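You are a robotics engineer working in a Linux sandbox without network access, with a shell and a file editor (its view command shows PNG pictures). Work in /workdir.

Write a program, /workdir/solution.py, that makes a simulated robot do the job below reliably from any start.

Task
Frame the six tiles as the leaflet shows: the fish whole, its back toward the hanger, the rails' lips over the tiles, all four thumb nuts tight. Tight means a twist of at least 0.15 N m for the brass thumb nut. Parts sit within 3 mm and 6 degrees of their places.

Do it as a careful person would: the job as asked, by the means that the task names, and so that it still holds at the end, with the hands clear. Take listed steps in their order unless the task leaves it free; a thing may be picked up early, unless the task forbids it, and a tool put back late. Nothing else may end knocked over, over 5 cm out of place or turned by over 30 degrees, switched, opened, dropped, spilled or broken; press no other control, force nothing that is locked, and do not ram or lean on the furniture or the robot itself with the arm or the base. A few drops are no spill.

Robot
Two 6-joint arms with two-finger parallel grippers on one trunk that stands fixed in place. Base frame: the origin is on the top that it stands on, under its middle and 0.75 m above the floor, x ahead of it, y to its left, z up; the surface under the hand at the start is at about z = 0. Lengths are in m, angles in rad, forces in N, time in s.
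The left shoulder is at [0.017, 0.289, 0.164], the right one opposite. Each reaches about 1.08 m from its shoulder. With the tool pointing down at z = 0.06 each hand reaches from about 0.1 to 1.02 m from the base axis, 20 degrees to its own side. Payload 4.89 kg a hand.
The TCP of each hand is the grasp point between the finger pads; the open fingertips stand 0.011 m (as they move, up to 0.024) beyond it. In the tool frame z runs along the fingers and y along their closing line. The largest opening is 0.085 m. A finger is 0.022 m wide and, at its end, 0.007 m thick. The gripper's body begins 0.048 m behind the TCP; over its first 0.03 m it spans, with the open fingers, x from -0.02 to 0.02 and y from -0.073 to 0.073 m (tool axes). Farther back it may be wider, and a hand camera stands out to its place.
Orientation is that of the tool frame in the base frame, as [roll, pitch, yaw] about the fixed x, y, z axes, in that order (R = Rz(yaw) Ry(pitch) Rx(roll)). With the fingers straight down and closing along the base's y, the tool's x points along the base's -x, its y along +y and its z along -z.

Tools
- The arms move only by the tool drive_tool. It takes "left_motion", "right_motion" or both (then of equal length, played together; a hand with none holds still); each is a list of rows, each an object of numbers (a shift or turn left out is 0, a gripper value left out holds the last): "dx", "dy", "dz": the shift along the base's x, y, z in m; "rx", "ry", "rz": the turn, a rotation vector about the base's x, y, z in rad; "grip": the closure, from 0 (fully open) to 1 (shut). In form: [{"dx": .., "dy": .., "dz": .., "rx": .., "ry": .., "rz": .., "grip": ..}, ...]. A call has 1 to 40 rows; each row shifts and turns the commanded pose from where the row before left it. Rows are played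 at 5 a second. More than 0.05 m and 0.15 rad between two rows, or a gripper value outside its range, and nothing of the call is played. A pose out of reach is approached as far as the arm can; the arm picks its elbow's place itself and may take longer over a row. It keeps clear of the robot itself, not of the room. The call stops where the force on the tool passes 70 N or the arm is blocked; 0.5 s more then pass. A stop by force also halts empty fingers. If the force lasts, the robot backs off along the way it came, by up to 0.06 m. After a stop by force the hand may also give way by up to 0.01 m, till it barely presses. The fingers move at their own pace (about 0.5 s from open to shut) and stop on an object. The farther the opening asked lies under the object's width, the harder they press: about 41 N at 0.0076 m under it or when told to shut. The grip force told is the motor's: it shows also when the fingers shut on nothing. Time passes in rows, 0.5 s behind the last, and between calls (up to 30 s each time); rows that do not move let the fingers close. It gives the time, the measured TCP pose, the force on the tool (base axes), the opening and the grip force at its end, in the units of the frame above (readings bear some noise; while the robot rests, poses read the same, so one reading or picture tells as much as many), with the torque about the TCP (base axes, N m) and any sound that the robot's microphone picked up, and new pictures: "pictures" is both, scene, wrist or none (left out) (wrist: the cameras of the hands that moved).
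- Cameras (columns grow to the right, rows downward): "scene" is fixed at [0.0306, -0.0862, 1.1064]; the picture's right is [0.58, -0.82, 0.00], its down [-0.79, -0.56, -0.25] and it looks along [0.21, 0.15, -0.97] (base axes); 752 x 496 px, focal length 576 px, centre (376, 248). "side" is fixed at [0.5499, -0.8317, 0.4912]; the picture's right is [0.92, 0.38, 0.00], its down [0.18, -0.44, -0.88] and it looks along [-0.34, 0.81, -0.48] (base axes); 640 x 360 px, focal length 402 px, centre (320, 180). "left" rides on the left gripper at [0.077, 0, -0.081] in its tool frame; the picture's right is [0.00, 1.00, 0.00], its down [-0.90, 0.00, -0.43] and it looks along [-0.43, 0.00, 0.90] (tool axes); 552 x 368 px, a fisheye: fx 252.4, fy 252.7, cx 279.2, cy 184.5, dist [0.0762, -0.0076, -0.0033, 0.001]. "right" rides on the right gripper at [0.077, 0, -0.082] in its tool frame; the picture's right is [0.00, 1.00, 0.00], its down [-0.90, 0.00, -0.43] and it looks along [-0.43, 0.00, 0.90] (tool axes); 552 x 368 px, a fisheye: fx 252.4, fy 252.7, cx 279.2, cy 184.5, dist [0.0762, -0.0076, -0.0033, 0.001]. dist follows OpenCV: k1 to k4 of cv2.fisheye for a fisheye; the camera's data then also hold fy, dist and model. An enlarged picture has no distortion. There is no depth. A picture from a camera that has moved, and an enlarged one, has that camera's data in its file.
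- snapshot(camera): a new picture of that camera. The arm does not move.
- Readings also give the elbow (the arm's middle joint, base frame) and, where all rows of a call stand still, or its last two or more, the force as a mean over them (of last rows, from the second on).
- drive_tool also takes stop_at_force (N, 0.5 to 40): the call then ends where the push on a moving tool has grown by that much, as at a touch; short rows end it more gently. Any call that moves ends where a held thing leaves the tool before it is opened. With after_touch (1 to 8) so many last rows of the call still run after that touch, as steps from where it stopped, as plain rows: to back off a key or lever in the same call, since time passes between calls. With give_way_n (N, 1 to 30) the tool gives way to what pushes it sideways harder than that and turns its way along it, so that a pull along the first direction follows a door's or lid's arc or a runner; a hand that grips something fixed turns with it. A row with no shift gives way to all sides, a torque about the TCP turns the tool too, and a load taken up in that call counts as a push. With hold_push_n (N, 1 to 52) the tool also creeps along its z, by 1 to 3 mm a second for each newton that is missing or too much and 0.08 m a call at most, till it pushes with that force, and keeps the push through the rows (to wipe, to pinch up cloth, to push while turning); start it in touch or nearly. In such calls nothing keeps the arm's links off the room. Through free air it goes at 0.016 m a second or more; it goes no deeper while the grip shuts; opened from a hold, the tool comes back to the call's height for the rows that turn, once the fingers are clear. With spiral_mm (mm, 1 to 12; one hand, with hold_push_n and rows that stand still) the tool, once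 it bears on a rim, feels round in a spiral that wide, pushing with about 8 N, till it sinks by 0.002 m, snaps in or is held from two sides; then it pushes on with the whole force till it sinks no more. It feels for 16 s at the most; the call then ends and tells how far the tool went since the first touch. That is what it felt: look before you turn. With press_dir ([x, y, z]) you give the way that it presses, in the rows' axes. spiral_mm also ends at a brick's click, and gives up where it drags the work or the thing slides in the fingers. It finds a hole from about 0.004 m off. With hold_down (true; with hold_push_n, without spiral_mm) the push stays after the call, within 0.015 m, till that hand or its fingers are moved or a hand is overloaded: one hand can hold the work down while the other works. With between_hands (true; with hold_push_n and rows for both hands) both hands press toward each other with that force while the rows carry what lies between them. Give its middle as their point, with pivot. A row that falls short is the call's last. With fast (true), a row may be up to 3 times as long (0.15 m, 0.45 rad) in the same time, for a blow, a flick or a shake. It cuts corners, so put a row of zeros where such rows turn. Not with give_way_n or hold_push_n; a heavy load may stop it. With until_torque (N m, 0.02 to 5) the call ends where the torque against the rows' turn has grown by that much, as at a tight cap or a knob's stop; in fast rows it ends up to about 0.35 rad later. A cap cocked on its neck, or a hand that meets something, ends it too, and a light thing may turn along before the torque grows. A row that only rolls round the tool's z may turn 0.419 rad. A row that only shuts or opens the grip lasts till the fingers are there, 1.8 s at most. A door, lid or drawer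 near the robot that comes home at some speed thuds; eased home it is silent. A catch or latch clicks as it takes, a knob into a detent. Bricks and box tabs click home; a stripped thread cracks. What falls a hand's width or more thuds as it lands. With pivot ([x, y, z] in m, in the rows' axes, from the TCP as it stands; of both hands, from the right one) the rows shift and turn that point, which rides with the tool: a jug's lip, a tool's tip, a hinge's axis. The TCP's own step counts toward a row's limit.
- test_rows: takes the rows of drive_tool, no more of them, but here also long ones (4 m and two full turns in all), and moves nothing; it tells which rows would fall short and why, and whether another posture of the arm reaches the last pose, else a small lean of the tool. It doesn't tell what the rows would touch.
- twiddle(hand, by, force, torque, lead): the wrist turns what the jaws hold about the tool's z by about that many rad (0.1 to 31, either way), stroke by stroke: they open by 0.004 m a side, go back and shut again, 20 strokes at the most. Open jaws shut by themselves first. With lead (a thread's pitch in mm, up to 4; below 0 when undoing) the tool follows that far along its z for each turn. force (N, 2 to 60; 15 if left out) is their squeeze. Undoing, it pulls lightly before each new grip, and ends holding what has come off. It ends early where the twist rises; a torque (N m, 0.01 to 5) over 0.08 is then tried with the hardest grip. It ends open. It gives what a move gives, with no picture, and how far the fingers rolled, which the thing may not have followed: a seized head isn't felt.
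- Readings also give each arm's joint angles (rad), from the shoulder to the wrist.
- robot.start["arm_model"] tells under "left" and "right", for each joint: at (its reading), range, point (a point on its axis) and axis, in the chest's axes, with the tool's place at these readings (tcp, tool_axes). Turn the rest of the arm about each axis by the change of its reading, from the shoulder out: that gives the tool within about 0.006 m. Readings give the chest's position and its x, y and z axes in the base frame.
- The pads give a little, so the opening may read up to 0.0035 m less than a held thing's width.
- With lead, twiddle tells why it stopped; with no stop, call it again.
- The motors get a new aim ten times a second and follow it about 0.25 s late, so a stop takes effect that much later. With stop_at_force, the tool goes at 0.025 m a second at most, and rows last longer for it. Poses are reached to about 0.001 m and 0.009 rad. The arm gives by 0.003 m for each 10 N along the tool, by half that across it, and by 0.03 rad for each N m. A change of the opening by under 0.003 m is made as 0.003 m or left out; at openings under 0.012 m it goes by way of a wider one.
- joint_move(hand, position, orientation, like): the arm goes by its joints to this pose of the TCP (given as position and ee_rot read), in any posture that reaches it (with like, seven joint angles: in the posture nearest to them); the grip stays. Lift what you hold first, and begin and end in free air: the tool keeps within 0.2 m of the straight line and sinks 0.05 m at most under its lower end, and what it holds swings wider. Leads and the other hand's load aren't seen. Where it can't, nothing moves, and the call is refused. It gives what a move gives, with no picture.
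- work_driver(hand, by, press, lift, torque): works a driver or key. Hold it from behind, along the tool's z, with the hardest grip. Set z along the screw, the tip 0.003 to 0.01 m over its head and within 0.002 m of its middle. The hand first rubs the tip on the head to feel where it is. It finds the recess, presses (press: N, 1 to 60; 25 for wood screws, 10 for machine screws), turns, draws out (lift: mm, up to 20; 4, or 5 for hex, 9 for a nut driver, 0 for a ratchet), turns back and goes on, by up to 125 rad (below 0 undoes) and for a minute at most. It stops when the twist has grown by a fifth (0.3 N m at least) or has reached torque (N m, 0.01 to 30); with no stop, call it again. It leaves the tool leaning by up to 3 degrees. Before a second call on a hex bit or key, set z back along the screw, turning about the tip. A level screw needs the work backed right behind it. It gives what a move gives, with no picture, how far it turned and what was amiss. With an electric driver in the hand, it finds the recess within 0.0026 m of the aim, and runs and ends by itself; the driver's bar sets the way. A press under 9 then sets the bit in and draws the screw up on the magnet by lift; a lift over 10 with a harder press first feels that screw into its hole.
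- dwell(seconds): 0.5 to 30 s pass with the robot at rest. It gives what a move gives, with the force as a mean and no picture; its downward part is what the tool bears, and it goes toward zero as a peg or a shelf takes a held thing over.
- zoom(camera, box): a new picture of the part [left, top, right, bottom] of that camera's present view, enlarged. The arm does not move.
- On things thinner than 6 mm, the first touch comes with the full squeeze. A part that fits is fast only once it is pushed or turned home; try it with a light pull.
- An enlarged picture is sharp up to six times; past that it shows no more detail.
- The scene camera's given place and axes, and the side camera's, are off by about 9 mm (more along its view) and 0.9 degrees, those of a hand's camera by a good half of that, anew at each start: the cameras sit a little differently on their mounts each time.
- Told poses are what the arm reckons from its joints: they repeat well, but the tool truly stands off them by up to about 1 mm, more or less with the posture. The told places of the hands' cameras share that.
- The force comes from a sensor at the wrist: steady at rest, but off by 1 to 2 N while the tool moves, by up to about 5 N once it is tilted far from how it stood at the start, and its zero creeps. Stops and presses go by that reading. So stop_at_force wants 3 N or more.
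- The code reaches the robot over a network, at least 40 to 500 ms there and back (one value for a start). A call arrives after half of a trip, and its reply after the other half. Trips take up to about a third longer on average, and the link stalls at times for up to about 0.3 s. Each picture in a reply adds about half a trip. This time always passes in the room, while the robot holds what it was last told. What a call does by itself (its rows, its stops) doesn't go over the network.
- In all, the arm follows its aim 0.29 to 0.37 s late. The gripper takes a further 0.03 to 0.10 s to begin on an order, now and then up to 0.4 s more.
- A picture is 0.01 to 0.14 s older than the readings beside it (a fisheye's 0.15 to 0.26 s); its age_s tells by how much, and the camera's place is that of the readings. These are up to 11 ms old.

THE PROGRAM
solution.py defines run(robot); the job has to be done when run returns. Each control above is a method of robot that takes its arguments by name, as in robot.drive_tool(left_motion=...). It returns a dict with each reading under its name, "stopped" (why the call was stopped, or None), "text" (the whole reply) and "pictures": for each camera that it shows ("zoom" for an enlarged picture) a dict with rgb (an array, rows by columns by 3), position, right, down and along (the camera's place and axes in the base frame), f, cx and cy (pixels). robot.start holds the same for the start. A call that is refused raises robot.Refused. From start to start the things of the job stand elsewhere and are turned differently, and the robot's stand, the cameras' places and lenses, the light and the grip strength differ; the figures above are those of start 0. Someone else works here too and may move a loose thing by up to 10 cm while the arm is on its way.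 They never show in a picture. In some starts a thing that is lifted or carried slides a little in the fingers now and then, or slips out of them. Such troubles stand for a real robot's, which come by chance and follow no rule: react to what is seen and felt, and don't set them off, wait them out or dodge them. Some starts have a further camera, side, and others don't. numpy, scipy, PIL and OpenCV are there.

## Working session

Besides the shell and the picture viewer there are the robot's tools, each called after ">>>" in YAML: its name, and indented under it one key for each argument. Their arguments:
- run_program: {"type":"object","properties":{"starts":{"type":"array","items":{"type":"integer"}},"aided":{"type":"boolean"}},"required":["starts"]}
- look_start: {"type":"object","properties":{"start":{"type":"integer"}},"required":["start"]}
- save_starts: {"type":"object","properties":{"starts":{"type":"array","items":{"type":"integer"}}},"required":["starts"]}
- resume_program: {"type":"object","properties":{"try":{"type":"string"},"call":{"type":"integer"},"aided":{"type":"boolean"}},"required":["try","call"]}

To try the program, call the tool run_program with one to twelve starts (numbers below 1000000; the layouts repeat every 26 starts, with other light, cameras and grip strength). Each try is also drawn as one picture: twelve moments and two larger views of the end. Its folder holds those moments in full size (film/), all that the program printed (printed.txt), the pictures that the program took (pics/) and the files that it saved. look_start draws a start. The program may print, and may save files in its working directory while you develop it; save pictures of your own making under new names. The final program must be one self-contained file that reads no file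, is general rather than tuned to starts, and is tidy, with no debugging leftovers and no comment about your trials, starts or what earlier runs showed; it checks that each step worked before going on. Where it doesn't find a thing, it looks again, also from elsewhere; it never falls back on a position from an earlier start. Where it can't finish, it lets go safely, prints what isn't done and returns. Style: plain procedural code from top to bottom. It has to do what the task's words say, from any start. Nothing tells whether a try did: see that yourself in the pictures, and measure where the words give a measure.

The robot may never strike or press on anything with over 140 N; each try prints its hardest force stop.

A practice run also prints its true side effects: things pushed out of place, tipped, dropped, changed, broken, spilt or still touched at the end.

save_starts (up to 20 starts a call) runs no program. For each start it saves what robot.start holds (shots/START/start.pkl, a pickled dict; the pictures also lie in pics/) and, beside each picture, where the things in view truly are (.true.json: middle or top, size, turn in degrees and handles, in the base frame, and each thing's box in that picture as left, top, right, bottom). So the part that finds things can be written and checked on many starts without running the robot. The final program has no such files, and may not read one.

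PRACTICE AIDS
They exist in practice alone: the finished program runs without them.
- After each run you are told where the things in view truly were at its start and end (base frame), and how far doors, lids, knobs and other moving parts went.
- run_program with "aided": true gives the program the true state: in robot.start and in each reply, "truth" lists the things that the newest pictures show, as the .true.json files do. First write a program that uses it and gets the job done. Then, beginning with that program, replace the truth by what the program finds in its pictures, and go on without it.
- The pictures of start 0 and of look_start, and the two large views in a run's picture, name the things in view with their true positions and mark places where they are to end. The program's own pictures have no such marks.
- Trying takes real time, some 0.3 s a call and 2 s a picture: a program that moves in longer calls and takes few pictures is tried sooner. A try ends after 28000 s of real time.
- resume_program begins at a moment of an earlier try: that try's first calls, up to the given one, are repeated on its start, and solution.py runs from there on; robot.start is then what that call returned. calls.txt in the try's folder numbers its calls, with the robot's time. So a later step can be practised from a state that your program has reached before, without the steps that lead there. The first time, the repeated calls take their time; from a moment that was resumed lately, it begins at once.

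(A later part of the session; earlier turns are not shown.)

```bash
cd /workdir && ls -la . src dev tmp | head -100 && wc -l src/*.py dev/*.py && cat src/00_head.py src/10_geometry.py src/20_shapes.py
```

```text
.:
total 88
drwxr-xr-x 10 agent agent  4096 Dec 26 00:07 .
drwxr-xr-x 22 root  root   4096 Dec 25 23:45 ..
drwxr-xr-x  2 agent agent  4096 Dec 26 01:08 __pycache__
drwxr-xr-x  2 agent agent  4096 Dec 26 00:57 dev
drwxr-xr-x  2 agent agent  4096 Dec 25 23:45 pics
drwxr-xr-x 30 agent agent  4096 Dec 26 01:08 runs
drwxr-xr-x 28 agent agent  4096 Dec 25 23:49 shots
-rw-r--r--  1 agent agent 47899 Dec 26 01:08 solution.py
drwxr-xr-x  2 agent agent  4096 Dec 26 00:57 src
drwxr-xr-x  3 agent agent  4096 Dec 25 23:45 start0
drwxr-xr-x  2 agent agent  4096 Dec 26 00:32 tmp

dev:
total 40
drwxr-xr-x  2 agent agent 4096 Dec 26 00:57 .
drwxr-xr-x 10 agent agent 4096 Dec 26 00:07 ..
-rw-r--r--  1 agent agent 2014 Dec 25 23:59 base.py
-rwxr-xr-x  1 agent agent  279 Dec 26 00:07 build.sh
-rw-r--r--  1 agent agent 2301 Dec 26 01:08 collect.py
-rw-r--r--  1 agent agent 2241 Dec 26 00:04 dims.py
-rw-r--r--  1 agent agent 2213 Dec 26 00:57 feas.py
-rw-r--r--  1 agent agent 1417 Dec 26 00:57 head.py
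-rw-r--r--  1 agent agent  561 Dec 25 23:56 tile.py
-rw-r--r--  1 agent agent  636 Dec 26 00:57 truth.py

src:
total 64
drwxr-xr-x  2 agent agent  4096 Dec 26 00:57 .
drwxr-xr-x 10 agent agent  4096 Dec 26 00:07 ..
-rw-r--r--  1 agent agent  2085 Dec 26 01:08 00_head.py
-rw-r--r--  1 agent agent  1146 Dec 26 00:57 10_geometry.py
-rw-r--r--  1 agent agent  3812 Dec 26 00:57 20_shapes.py
-rw-r--r--  1 agent agent 11061 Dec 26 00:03 30_fit.py
-rw-r--r--  1 agent agent  5148 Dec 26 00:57 40_motion.py
-rw-r--r--  1 agent agent 11914 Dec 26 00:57 50_plan.py
-rw-r--r--  1 agent agent  2383 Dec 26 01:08 55_calibrate.py
-rw-r--r--  1 agent agent  7404 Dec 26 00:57 70_choose.py

tmp:
total 18148
drwxr-xr-x  2 agent agent    4096 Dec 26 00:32 .
drwxr-xr-x 10 agent agent    4096 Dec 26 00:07 ..
-rw-r--r--  1 agent agent     440 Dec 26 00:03 CB.pkl
-rw-r--r--  1 agent agent     440 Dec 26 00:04 CB2.pkl
-rw-r--r--  1 agent agent     474 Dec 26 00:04 CB3.pkl
-rw-r--r--  1 agent agent 2865652 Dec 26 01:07 a.png
-rw-r--r--  1 agent agent  826921 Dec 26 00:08 b.png
-rw-r--r--  1 agent agent    2139 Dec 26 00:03 cal.py
-rw-r--r--  1 agent agent     578 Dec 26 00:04 cal2.py
-rw-r--r--  1 agent agent    2721 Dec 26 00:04 cal3.py
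-rw-r--r--  1 agent agent    1422 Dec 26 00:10 lay.py
-rw-r--r--  1 agent agent 3460275 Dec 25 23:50 m0.png
-rw-r--r--  1 agent agent 3352089 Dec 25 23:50 m12.png
-rw-r--r--  1 agent agent 3477445 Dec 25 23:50 m18.png
-rw-r--r--  1 agent agent 1093207 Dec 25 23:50 m24.png
-rw-r--r--  1 agent agent 3432812 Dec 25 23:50 m6.png
-rw-r--r--  1 agent agent     427 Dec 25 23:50 mont.py
-rw-r--r--  1 agent agent     683 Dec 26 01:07 v.py
-rw-r--r--  1 agent agent    2091 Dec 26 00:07 x1.py
-rw-r--r--  1 agent agent    5468 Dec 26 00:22 x2.py
-rw-r--r--  1 agent agent    5549 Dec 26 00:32 x3.py
   51 src/00_head.py
   40 src/10_geometry.py
   67 src/20_shapes.py
  206 src/30_fit.py
  142 src/40_motion.py
  223 src/50_plan.py
   55 src/55_calibrate.py
  139 src/70_choose.py
   35 dev/base.py
   44 dev/collect.py
   39 dev/dims.py
   31 dev/feas.py
   26 dev/head.py
   10 dev/tile.py
   10 dev/truth.py
 1118 total
"""Frames six picture tiles on their backboard: tiles, short rails, long rails, then the thumb nuts."""

from itertools import islice, product

import cv2
import numpy as np
from numpy.linalg import inv
from scipy.ndimage import gaussian_filter1d
from scipy.optimize import least_squares
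from scipy.spatial.distance import cdist
from scipy.spatial.transform import Rotation

MM = 0.001
HANDS = ("left", "right")
STUDS = [(x * 87.1 * MM, y * 61.6 * MM) for x, y in ((1, 1), (-1, -1), (1, -1), (-1, 1))]
BOARD_TOP = 14 * MM
FRAME_TOP = 29 * MM
PIXEL_CENTRE = 0.5
FISHEYE_RIM = 1.1
EDGE_NOISE = 0.5
FULL_GAP = 85.2 * MM
AIM_STEP = np.array([MM, MM, MM, np.radians(0.5), np.radians(0.5)])
SPOT_SCALE = np.array([1, 1, 1, 0.2, 0.2])
TOOL_TO_HAND = np.diag([-1.0, 1.0, -1.0])

ARM_BASE = {"left": np.array([0.06, 0.42]), "right": np.array([0.06, -0.42])}
INWARD = {"left": -1, "right": 1}
HAND_LENGTH = 0.242
WRIST_ASIDE = 0.134
WRIST_RANGE = 2.9
POLE = np.array([(0, 0, z, 0.056) for z in (0.0, 0.03, 0.06, 0.085)]
                + [(x, y, 0.105, 0.024) for x in (0.035, 0.058) for y in (-0.012, 0.012)]
                + [(0.015 - 0.24 * z, 0, z, 0.025) for z in np.arange(0.11, 0.8, 0.025)])
LEAFLET = (0.42, 0.145, 0.265)
WALL_BEHIND_LEAFLET = 0.19
OUTSKIRTS = [np.sort(np.array([(x, side * y, -1), (2, side * 2, z)]), axis=0)
             for x, y, z in ((0.5, 0.42, 0.08), (-0.2, 0.59, 0.1), (0.2, 0.6, 0.28)) for side in (-1, 1)]
TRAVEL_HEIGHTS = (0.085, 0.105, 0.125, 0.15)
PARKING_HEIGHT = 0.33
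TILE_PITCH = 51 * MM
TILE_PLACES = {"pink": (0, 1), "blue": (-1, 1), "yellow": (1, 1), "purple": (0, -1), "green": (-1, -1), "orange": (1, -1)}

# For each kind: the grip's offset across the part, the width gripped, the fingertips' height and the hand's turns.
GRIPS = {"tile": (0, 48 * MM, 4.5 * MM, 4), "short rail": (2.1 * MM, 25.8 * MM, 10 * MM, 2),
         "long rail": (2.1 * MM, 25.8 * MM, 10 * MM, 2), "nut": (0, 24 * MM, 5 * MM, 18)}
STAND_OFF = 9 * MM
GRIP_PLAY = 10 * MM
LEANS = np.radians([0, 15, -15, 28, -28, 40, -40])
STROKES = np.radians([140, 100, 70, 45])

cell = {}

# ---------------------------------------------------------------- poses

def pose_at(x=0.0, y=0.0, z=0.0, yaw=0.0):
    c, s = np.cos(yaw), np.sin(yaw)
    return np.array([[c, -s, 0, x], [s, c, 0, y], [0, 0, 1, z], [0, 0, 0, 1.0]])


def small_move(step):
    """The pose for a shift (three numbers) and a rotation vector (three more)."""
    pose = np.eye(4)
    pose[:3, :3] = cv2.Rodrigues(np.array(step[3:6], float))[0]
    pose[:3, 3] = step[:3]
    return pose


def moved(pose, points):
    return np.asarray(points, float) @ pose[:3, :3].T + pose[:3, 3]


def yaw_of(pose):
    return float(np.arctan2(pose[1, 0], pose[0, 0]))


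def wrapped(angle):
    return (angle + np.pi) % (2 * np.pi) - np.pi


def levelled(pose, z):
    return pose_at(pose[0, 3], pose[1, 3], z, yaw_of(pose))


def apart(a, b):
    return float(np.linalg.norm(a[:2, 3] - b[:2, 3]))


def from_box(points, box):
    """How far points lie outside a box, given by its low and high corner; below 0 inside it."""
    beyond = np.maximum(box[0] - points, points - box[1])
    return np.linalg.norm(np.maximum(beyond, 0), axis=-1) + np.minimum(beyond.max(axis=-1), 0)

# ---------------------------------------------------------------- shapes
# A shape has its origin under its middle. Lines, ribs and rings are its edges, boxes and posts hide what lies
# behind them, and its bulk is what the fingers keep off.

def shape_of(outline, boxes=(), posts=(), rings=(), lines=(), ribs=(), bulk=None):
    """A shape from measures in mm. The edges of its boxes count among its lines."""
    lines = [np.array(line, float) for line in lines]
    for low, high in boxes:
        corners = [np.where(pick, high, low) for pick in np.ndindex(2, 2, 2)]
        lines += [np.array([corners[i], corners[i | bit]]) for i in range(8) for bit in (1, 2, 4) if not i & bit]
    return {"outline": np.array(outline) * MM, "boxes": [np.array(box) * MM for box in boxes],
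            "posts": [np.array(post) * MM for post in posts], "lines": [line * MM for line in lines],
            "rings": [(*np.array(ring[:4]) * MM, ring[4]) for ring in rings],
            "ribs": [np.array(rib) * MM for rib in ribs], "bulk": np.array(bulk or [outline]) * MM}


def rail_shape(hole, lip, lap_bottom, lap_top):
    """A rail along x, its lip toward +y, with a half lap and a hole at either end."""
    end, body = hole + 10.8, hole - 11.4
    return shape_of([(-end, -11, 0), (end, 15, 15)],
                    boxes=[[(-body, -10.8, 0), (body, 10.8, 15)], [(-lip, 10.8, 11), (lip, 15, 15)],
                           [(body, -10.8, lap_bottom), (end, 10.8, lap_top)],
                           [(-end, -10.8, lap_bottom), (-body, 10.8, lap_top)]],
                    rings=[(side * hole, 0, lap_top, 3.6, 24) for side in (-1, 1)])


def board_shape():
    corners = [(97.8, 72.4, 14), (-97.8, 72.4, 14), (-97.8, -72.4, 14), (97.8, -72.4, 14)]
    studs = [(x / MM, y / MM) for x, y in STUDS]
    return shape_of([(-98, -72.5, 0), (98, 72.5, 37)],
                    lines=[(corners[i - 1], corners[i]) for i in range(4)],
                    ribs=[[(-70, 0, 16.2), (70, 0, 16.2)]] + [[(x, -45, 16.2), (x, 45, 16.2)] for x in (-25.5, 25.5)],
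                    posts=[(x, y, 2.85, 14, 35.5) for x, y in studs],
                    rings=[(x, y, 37.1, 1.9, 10) for x, y in studs],
                    bulk=[[(-98, -72.5, 0), (98, 72.5, 14)], [(-15, 72.5, 0), (15, 94.5, 10)]]
                    + [[(x - 3, y - 3, 0), (x + 3, y + 3, 37)] for x, y in studs])


def fingertip_drop(gap):
    """How far the fingertips stand under the TCP at this opening."""
    return float(np.interp(gap / MM, [0, 24.5, 34.3, 48.5, 64.3, 85], [23.8, 23.6, 22.8, 21.1, 17.8, 11])) * MM


def gripper_shape(gap):
    """What of a gripper may hide things, in the hand's frame: z up, y along the closing line, the camera at -x."""
    half, tip = gap / MM / 2, -fingertip_drop(gap) / MM
    finger = [[(-11.7, half - 0.7, tip - 0.7), (11.7, half + 8.5, tip + 38)],
              [(-10, half, tip + 12), (10, half + 17, tip + 38)],
              [(-20, 7, tip + 36), (20, half + 45, 60)]]
    other = [[(low[0], -high[1], low[2]), (high[0], -low[1], high[2])] for low, high in finger]
    return shape_of([(-20, -73, tip), (20, 73, 140)], boxes=finger + other + [[(-30, -45, 46), (30, 45, 140)]])


def outline_corners(shape, pose, margin=0.0):
    low, high = shape["outline"] + [[-margin, -margin, 0], [margin, margin, 0]]
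    return moved(pose, [np.where(pick, high, low) for pick in np.ndindex(2, 2, 2)])


SHAPES = {
    "board": board_shape(),
    "tile": shape_of([(-24, -24, 0), (24, 24, 10)], boxes=[[(-23.9, -23.9, 0), (23.9, 23.9, 10)]]),
    "short rail": rail_shape(61.6, 45.8, 0, 7.5),
    "long rail": rail_shape(87.1, 75.1, 7.5, 15),
    "nut": shape_of([(-12, -12, 0), (12, 12, 14)], posts=[(0, 0, 11.9, 6, 13.5)],
                    rings=[(0, 0, 14, 3.28, 28), (0, 0, 14, 11.3, 44), (0, 0, 6, 11.9, 44)]),
}
```

```bash
cd /workdir && cat src/30_fit.py src/40_motion.py
```

```text
# ---------------------------------------------------------------- pictures

def camera_pose(picture):
    pose = np.eye(4)
    axes = np.stack([picture["right"], picture["down"], picture["along"]], axis=1)
    pose[:3, :3] = Rotation.from_matrix(axes).as_matrix()
    pose[:3, 3] = picture["position"]
    return pose


def make_view(picture, correction, blockers=()):
    """A picture with its corrected camera pose and the (pose, shape) pairs that may hide things in it."""
    return {"rgb": picture["rgb"], "pose": camera_pose(picture) @ correction, "dist": picture.get("dist"),
            "f": np.array([picture["f"], picture.get("fy", picture["f"])]),
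            "centre": np.array([picture["cx"], picture["cy"]]) - PIXEL_CENTRE, "blockers": list(blockers),
            "log": np.log(picture["rgb"].astype(np.float32) + 25.0)}


def pixels(view, points):
    """Where points, given in the camera's frame, show in the picture."""
    flat, depth = points[..., :2], points[..., 2]
    if view["dist"] is None:
        return view["centre"] + view["f"] * flat / np.maximum(depth, 1e-3)[..., None]
    radius = np.maximum(np.linalg.norm(flat, axis=-1), 1e-9)
    angle = np.minimum(np.arctan2(radius, depth), 1.5)
    bent = angle * np.polyval([*view["dist"][::-1], 1.0], angle ** 2)
    return view["centre"] + view["f"] * flat * (bent / radius)[..., None]


def project(view, points):
    return pixels(view, moved(inv(view["pose"]), points))


def in_picture(view, uv, border=3):
    height, width = view["rgb"].shape[:2]
    inside = ((uv >= border) & (uv < [width - 1 - border, height - 1 - border])).all(axis=-1)
    if view["dist"] is not None:
        inside &= np.linalg.norm((uv - view["centre"]) / view["f"], axis=-1) < FISHEYE_RIM
    return inside


def sample(image, uv):
    uv = np.asarray(uv, np.float32)
    return cv2.remap(image, uv[..., 0], uv[..., 1], cv2.INTER_LINEAR, borderMode=cv2.BORDER_REPLICATE)


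def hidden(points, eye, solids):
    """Which points the solids hide from the eye; all in the base frame."""
    result = np.zeros(len(points), bool)
    for pose, shape in solids:
        start = moved(inv(pose), points)
        ray = moved(inv(pose), eye) - start
        ray[np.abs(ray) < 1e-9] = 1e-9
        length = np.linalg.norm(ray, axis=1)
        for low, high in shape["boxes"]:
            a, b = (low - start) / ray, (high - start) / ray
            enter, leave = np.minimum(a, b).max(axis=1), np.maximum(a, b).min(axis=1)
            result |= (np.minimum(leave, 1) - np.maximum(enter, 0)) * length > 0.3 * MM
        for x, y, radius, bottom, top in shape["posts"]:
            offset = start[:, :2] - (x, y)
            square = (ray[:, :2] ** 2).sum(axis=1)
            middle = -(offset * ray[:, :2]).sum(axis=1) / square
            half = np.sqrt(np.maximum(middle ** 2 - ((offset ** 2).sum(axis=1) - (0.97 * radius) ** 2) / square, 0))
            a, b = (bottom - start[:, 2]) / ray[:, 2], (top - start[:, 2]) / ray[:, 2]
            enter = np.maximum(np.maximum(middle - half, np.minimum(a, b)), 0)
            leave = np.minimum(np.minimum(middle + half, np.maximum(a, b)), 1)
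            result |= (leave - enter) * length > 0.3 * MM
    return result


def seen(view, points, solids=()):
    return (in_picture(view, project(view, points))
            & ~hidden(points, view["pose"][:3, 3], view["blockers"] + list(solids)))


# ---------------------------------------------------------------- fitting a shape's edges to pictures

def edge_samples(view, shape, pose):
    """Points on the shape's visible edges, the edges' directions and which of them are thin ribs."""
    eye = moved(inv(pose), view["pose"][:3, 3])
    lines = [(a, b, 3 * MM, False) for a, b in shape["lines"]] + [(a, b, 3 * MM, True) for a, b in shape["ribs"]]
    for x, y, radius, bottom, top in shape["posts"]:
        away = np.hypot(eye[0] - x, eye[1] - y)
        for side in (-1, 1) if away > 0.02 else ():
            angle = np.arctan2(eye[1] - y, eye[0] - x) + side * np.arccos(radius / away)
            foot = [x + radius * np.cos(angle), y + radius * np.sin(angle)]
            lines.append((np.array([*foot, bottom]), np.array([*foot, top]), 1.2 * MM, False))
    points, directions, ribs = [], [], []
    for a, b, spacing, rib in lines:
        length = np.linalg.norm(b - a)
        count = max(2, int(length / spacing))
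        points.append(a + np.outer((np.arange(count) + 0.5) / count, b - a))
        directions.append(np.tile((b - a) / length, (count, 1)))
        ribs.append(np.full(count, rib))
    for x, y, z, radius, count in shape["rings"]:
        angle = np.arange(count) * 2 * np.pi / count
        points.append(np.stack([x + radius * np.cos(angle), y + radius * np.sin(angle), z + 0 * angle], axis=1))
        directions.append(np.stack([-np.sin(angle), np.cos(angle), 0 * angle], axis=1))
        ribs.append(np.zeros(count, bool))
    points, directions, ribs = np.vstack(points), np.vstack(directions), np.concatenate(ribs)
    keep = seen(view, moved(pose, points), [(pose, shape)])
    return points[keep], directions[keep], ribs[keep]


def edge_profiles(view, to_camera, points, directions, ribs, reach):
    """The edge strength along each sample's normal, up to reach (m) to either side."""
    in_camera = moved(to_camera, points)
    uv = pixels(view, in_camera)
    along = pixels(view, moved(to_camera, points + 0.1 * MM * directions)) - uv
    along /= np.maximum(np.linalg.norm(along, axis=1, keepdims=True), 1e-9)
    normal = along[:, ::-1] * [-1, 1]
    scale = view["f"][0] / np.linalg.norm(in_camera, axis=1) * MM
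    unit = max(1.0, 0.15 * np.median(scale))
    half = int(np.ceil(2 * reach / MM * np.median(scale) / unit)) + 10
    offsets = np.arange(-half, half + 1) * unit / 2
    spots = uv[:, None] + offsets[None, :, None] * normal[:, None]
    colours = np.mean([sample(view["log"], spots + t * unit * along[:, None]) for t in (-2, -1, 0, 1, 2)], axis=0)
    strength = np.linalg.norm(gaussian_filter1d(colours, 1.6, axis=1, order=1), axis=2) * 2
    if ribs.any():
        width = max(2.0, 1.8 * np.median(scale) / unit)
        grey = colours[ribs, :, 2] - colours[ribs, :, 0]
        strength[ribs] = np.maximum(-gaussian_filter1d(grey, width, axis=1, order=2), 0) * width ** 2
    return {"uv": uv, "normal": normal, "scale": scale, "offsets": offsets, "strength": strength, "unit": unit}


def nearest_edges(profiles, reach):
    """For each sample the offset (pixels) of the best edge near it, and that edge's strength."""
    strength, offsets = profiles["strength"], profiles["offsets"]
    before, middle, after = strength[:, :-2], strength[:, 1:-1], strength[:, 2:]
    spread = np.maximum(reach / MM * profiles["scale"], 1.2)[:, None]
    peaks = np.where((middle >= before) & (middle > after), middle, 0)
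    best = (np.sqrt(peaks) * np.exp(-(offsets[1:-1] / spread) ** 2)).argmax(axis=1)
    row = np.arange(len(best))
    bend = np.minimum(before[row, best] - 2 * middle[row, best] + after[row, best], -1e-9)
    shift = np.clip(0.5 * (before[row, best] - after[row, best]) / bend, -0.5, 0.5)
    return offsets[best + 1] + shift * (offsets[1] - offsets[0]), peaks[row, best]


def fit_edges(views, shape, place, spreads, reaches=(1.5, 1.0, 0.6, 0.4)):
    """Finds the numbers x for which place(x, view), the shape's pose, lays its edges on those in the views.

    Spreads tell how far each number is expected to lie from zero. Gives x and the share of edges that were met.
    """
    spreads = np.asarray(spreads, float)
    x = np.zeros(len(spreads))
    share = 0.0
    for reach in reaches:
        slopes, misses, trusts, tolerances = [], [], [], []
        for view in views:
            points, directions, ribs = edge_samples(view, shape, place(x, view))
            if len(points) < 8:
                continue
            from_base = inv(view["pose"])
            profiles = edge_profiles(view, from_base @ place(x, view), points, directions, ribs, 2 * reach * MM)
            offset, strength = nearest_edges(profiles, reach * MM)
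            shifted = [pixels(view, moved(from_base @ place(x + step, view), points)) for step in 1e-5 * np.eye(len(x))]
            slope = ((np.array(shifted) - profiles["uv"]) * profiles["normal"]).sum(axis=2).T / 1e-5
            slopes.append(slope / profiles["scale"][:, None])
            misses.append(offset / profiles["scale"])
            trusts.append(np.clip((strength - 0.012) / 0.03, 0, 1))
            tolerances.append(np.maximum(0.3, 0.8 / profiles["scale"]))
        if not slopes:
            return x, 0.0
        slope, miss, trust, tolerance = (np.concatenate(a) for a in (slopes, misses, trusts, tolerances))
        step = np.zeros(len(x))
        for _ in range(6):
            weight = trust / (1 + ((miss - slope @ step) / (0.4 * max(reach, 0.5))) ** 2) ** 2 / EDGE_NOISE ** 2
            normal = slope.T @ (slope * weight[:, None]) + np.diag(spreads ** -2)
            step = np.linalg.solve(normal, slope.T @ (weight * miss) - x / spreads ** 2)
        x = x + step
        share = float(np.mean((np.abs(miss - slope @ step) < tolerance) * np.minimum(2 * trust, 1)))
    return x, share


def search_edges(views, shape, pose, reach, turn):
    """The pose, up to reach (m) and turn (rad) from the given one, at which the shape's edges meet most contrast."""
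    size = max(np.abs(np.array(shape["outline"])).max(), 0.01)
    grid = reach / 7
    shifts = np.linspace(-reach, reach, 15)
    turns = np.linspace(-turn, turn, 2 * min(int(np.ceil(turn * size / grid)), 6) + 1)
    steps = np.stack(np.meshgrid(shifts, shifts, turns), axis=-1).reshape(-1, 3)
    score = np.zeros(len(steps))
    for view in views:
        points, directions, ribs = edge_samples(view, shape, pose)
        if len(points) < 8:
            continue
        to_camera = inv(view["pose"]) @ pose
        profiles = edge_profiles(view, to_camera, points, directions, ribs, 1.5 * reach + turn * size)
        spacing = profiles["unit"] / 2
        blur = max(0.4 * grid / MM * np.median(profiles["scale"]) / spacing, 0.5)
        strength = gaussian_filter1d(np.minimum(profiles["strength"], 0.1), blur, axis=1)
        shifted = [pixels(view, moved(to_camera @ pose_at(a, b, 0, c), points)) for a, b, c in 1e-5 * np.eye(3)]
        slope = ((np.array(shifted) - profiles["uv"]) * profiles["normal"]).sum(axis=2) / 1e-5
        index = np.rint((steps @ slope - profiles["offsets"][0]) / spacing).astype(int)
        score += strength[np.arange(len(points)), np.clip(index, 0, strength.shape[1] - 1)].sum(axis=1)
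    x, y, yaw = steps[np.argmax(score - 1e-3 * np.linalg.norm(steps, axis=1))]
    return pose @ pose_at(x, y, 0, yaw)


def fit_pose(views, shape, pose, spreads, reach=0.0, turn=0.0):
    """Refines a pose in all six ways, after a search along the shape's own plane if reach is given."""
    if reach:
        pose = search_edges(views, shape, pose, reach, turn)
    x, share = fit_edges(views, shape, lambda x, view: pose @ small_move(x), spreads)
    return pose @ small_move(x), share

# ---------------------------------------------------------------- moving
# A hand's frame has z up the fingers, y along the closing line and the camera on its -x side.
# A spot is (x, y, z, yaw, lean): the TCP, the hand's turn as the wrist is wound, and its lean about the closing line.

def call(name, **arguments):
    reply = getattr(cell["robot"], name)(**arguments)
    if "left_position" in reply:
        cell["reading"] = reply
    return reply


def hand_pose(hand):
    pose = np.eye(4)
    pose[:3, :3] = Rotation.from_euler("xyz", cell["reading"][hand + "_ee_rot"]).as_matrix() @ TOOL_TO_HAND
    pose[:3, 3] = cell["reading"][hand + "_position"]
    return pose


def pose_of(spot):
    return pose_at(*spot[:4]) @ small_move([0, 0, 0, 0, spot[4], 0])


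def spot_for(pose, near_yaw):
    return np.array([*pose[:3, 3], near_yaw + wrapped(yaw_of(pose) - near_yaw), -np.arcsin(pose[2, 0])])


def spot_of(hand):
    joints = cell["reading"][hand + "_joint angles"]
    return spot_for(hand_pose(hand), INWARD[hand] * (joints[0] - joints[6]))


def at_height(spot, z):
    """The spot drawn back or pushed on along the fingers to this height."""
    along = pose_of(spot)[:3, 2]
    return spot + [*along * (z - spot[2]) / along[2], 0, 0]


def gap_of(hand):
    return cell["reading"][hand + "_finger_gap"]


def closure(gap):
    return float(np.clip(1 - gap / FULL_GAP, 0, 1))


def on_grid(step):
    """The arm's aim moves in whole steps, so a move made of whole steps ends nearest to where it should."""
    return np.round(np.asarray(step) / AIM_STEP) * AIM_STEP


def turn_between(start, end):
    return Rotation.from_matrix(end[:3, :3] @ start[:3, :3].T).as_rotvec()


def row_of(shift, turn):
    return dict(zip(("dx", "dy", "dz", "rx", "ry", "rz"), map(float, [*shift, *turn])))


def rows_along(start, spots, pace=0.045, turn_pace=0.14):
    rows, here = [], np.array(start, float)
    for spot in spots:
        step = on_grid(spot - here)
        count = int(np.ceil(max(np.linalg.norm(step[:3]) / pace, np.linalg.norm(step[3:]) / turn_pace)))
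        for _ in range(count):
            rows.append(row_of(step[:3] / count, turn_between(pose_of(here), pose_of(here + step / count))))
            here += step / count
    return rows


def play(hand, rows, **options):
    """Plays any number of rows. Gives the reason if they were stopped."""
    for first in range(0, len(rows), 40):
        reply = call("drive_tool", **{hand + "_motion": rows[first:first + 40]}, **options)
        if reply["stopped"]:
            return reply["stopped"]
    return None


def move(hand, *spots, gap=None, pace=0.045, **options):
    rows = rows_along(spot_of(hand), spots, pace) or [{}]
    if gap is not None:
        rows[0]["grip"] = closure(gap)
    return play(hand, rows, **options)


def set_gap(hand, gap):
    play(hand, [{"grip": closure(gap)}])


def settle(hand, spot):
    """Brings the hand as near to the spot as its steps allow, and takes out any sideways lean."""
    for _ in range(3):
        miss = np.r_[spot[:3] - spot_of(hand)[:3], turn_between(hand_pose(hand), pose_of(spot))]
        grid = AIM_STEP[[0, 1, 2, 3, 3, 3]]
        if (np.abs(miss / grid) < [0.6, 0.6, 0.8, 0.8, 0.8, 0.6]).all():
            return
        miss = np.round(miss / grid) * grid
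        count = int(np.ceil(max(np.linalg.norm(miss[:3]) / 0.015, np.linalg.norm(miss[3:]) / 0.1)))
        if play(hand, [row_of(miss[:3] / count, miss[3:] / count)] * count):
            return


# ---------------------------------------------------------------- looking

def framing(camera, points):
    """The box around these points in the camera's present picture."""
    lens = dict(cell["lens"][camera])
    if camera in HANDS:
        lens["pose"] = hand_pose(camera) @ cell["mount"][camera]
    lens["pose"] = lens["pose"] @ cell["correction"][camera]
    uv = project(lens, points)
    size = np.array(lens["rgb"].shape[1::-1])
    low = np.clip(uv.min(axis=0) - 4, 0, size - 30)
    high = np.clip(uv.max(axis=0) + 4, low + 30, size)
    return [int(n) for n in (*low, *high)]


def view_from(camera, picture):
    if camera not in HANDS:
        return make_view(picture, cell["correction"][camera])
    hand = camera_pose(picture) @ inv(cell["mount"][camera])
    view = make_view(picture, cell["correction"][camera], [(hand, gripper_shape(gap_of(camera)))])
    view["hand"] = hand
    return view


def look(camera, points=None):
    """A new view: enlarged on these points, or else the whole picture."""
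    if points is None:
        return view_from(camera, call("snapshot", camera=camera)["pictures"][camera])
    return view_from(camera, call("zoom", camera=camera, box=framing(camera, points))["pictures"]["zoom"])


def begin(robot):
    cell.clear()
    cell.update(robot=robot, reading=robot.start, lens={}, mount={}, correction={}, parts=[], board=None)
    for camera, picture in robot.start["pictures"].items():
        cell["lens"][camera] = make_view(picture, np.eye(4))
        cell["correction"][camera] = np.eye(4)
    for hand in HANDS:
        cell["mount"][hand] = inv(hand_pose(hand)) @ cell["lens"][hand]["pose"]
```

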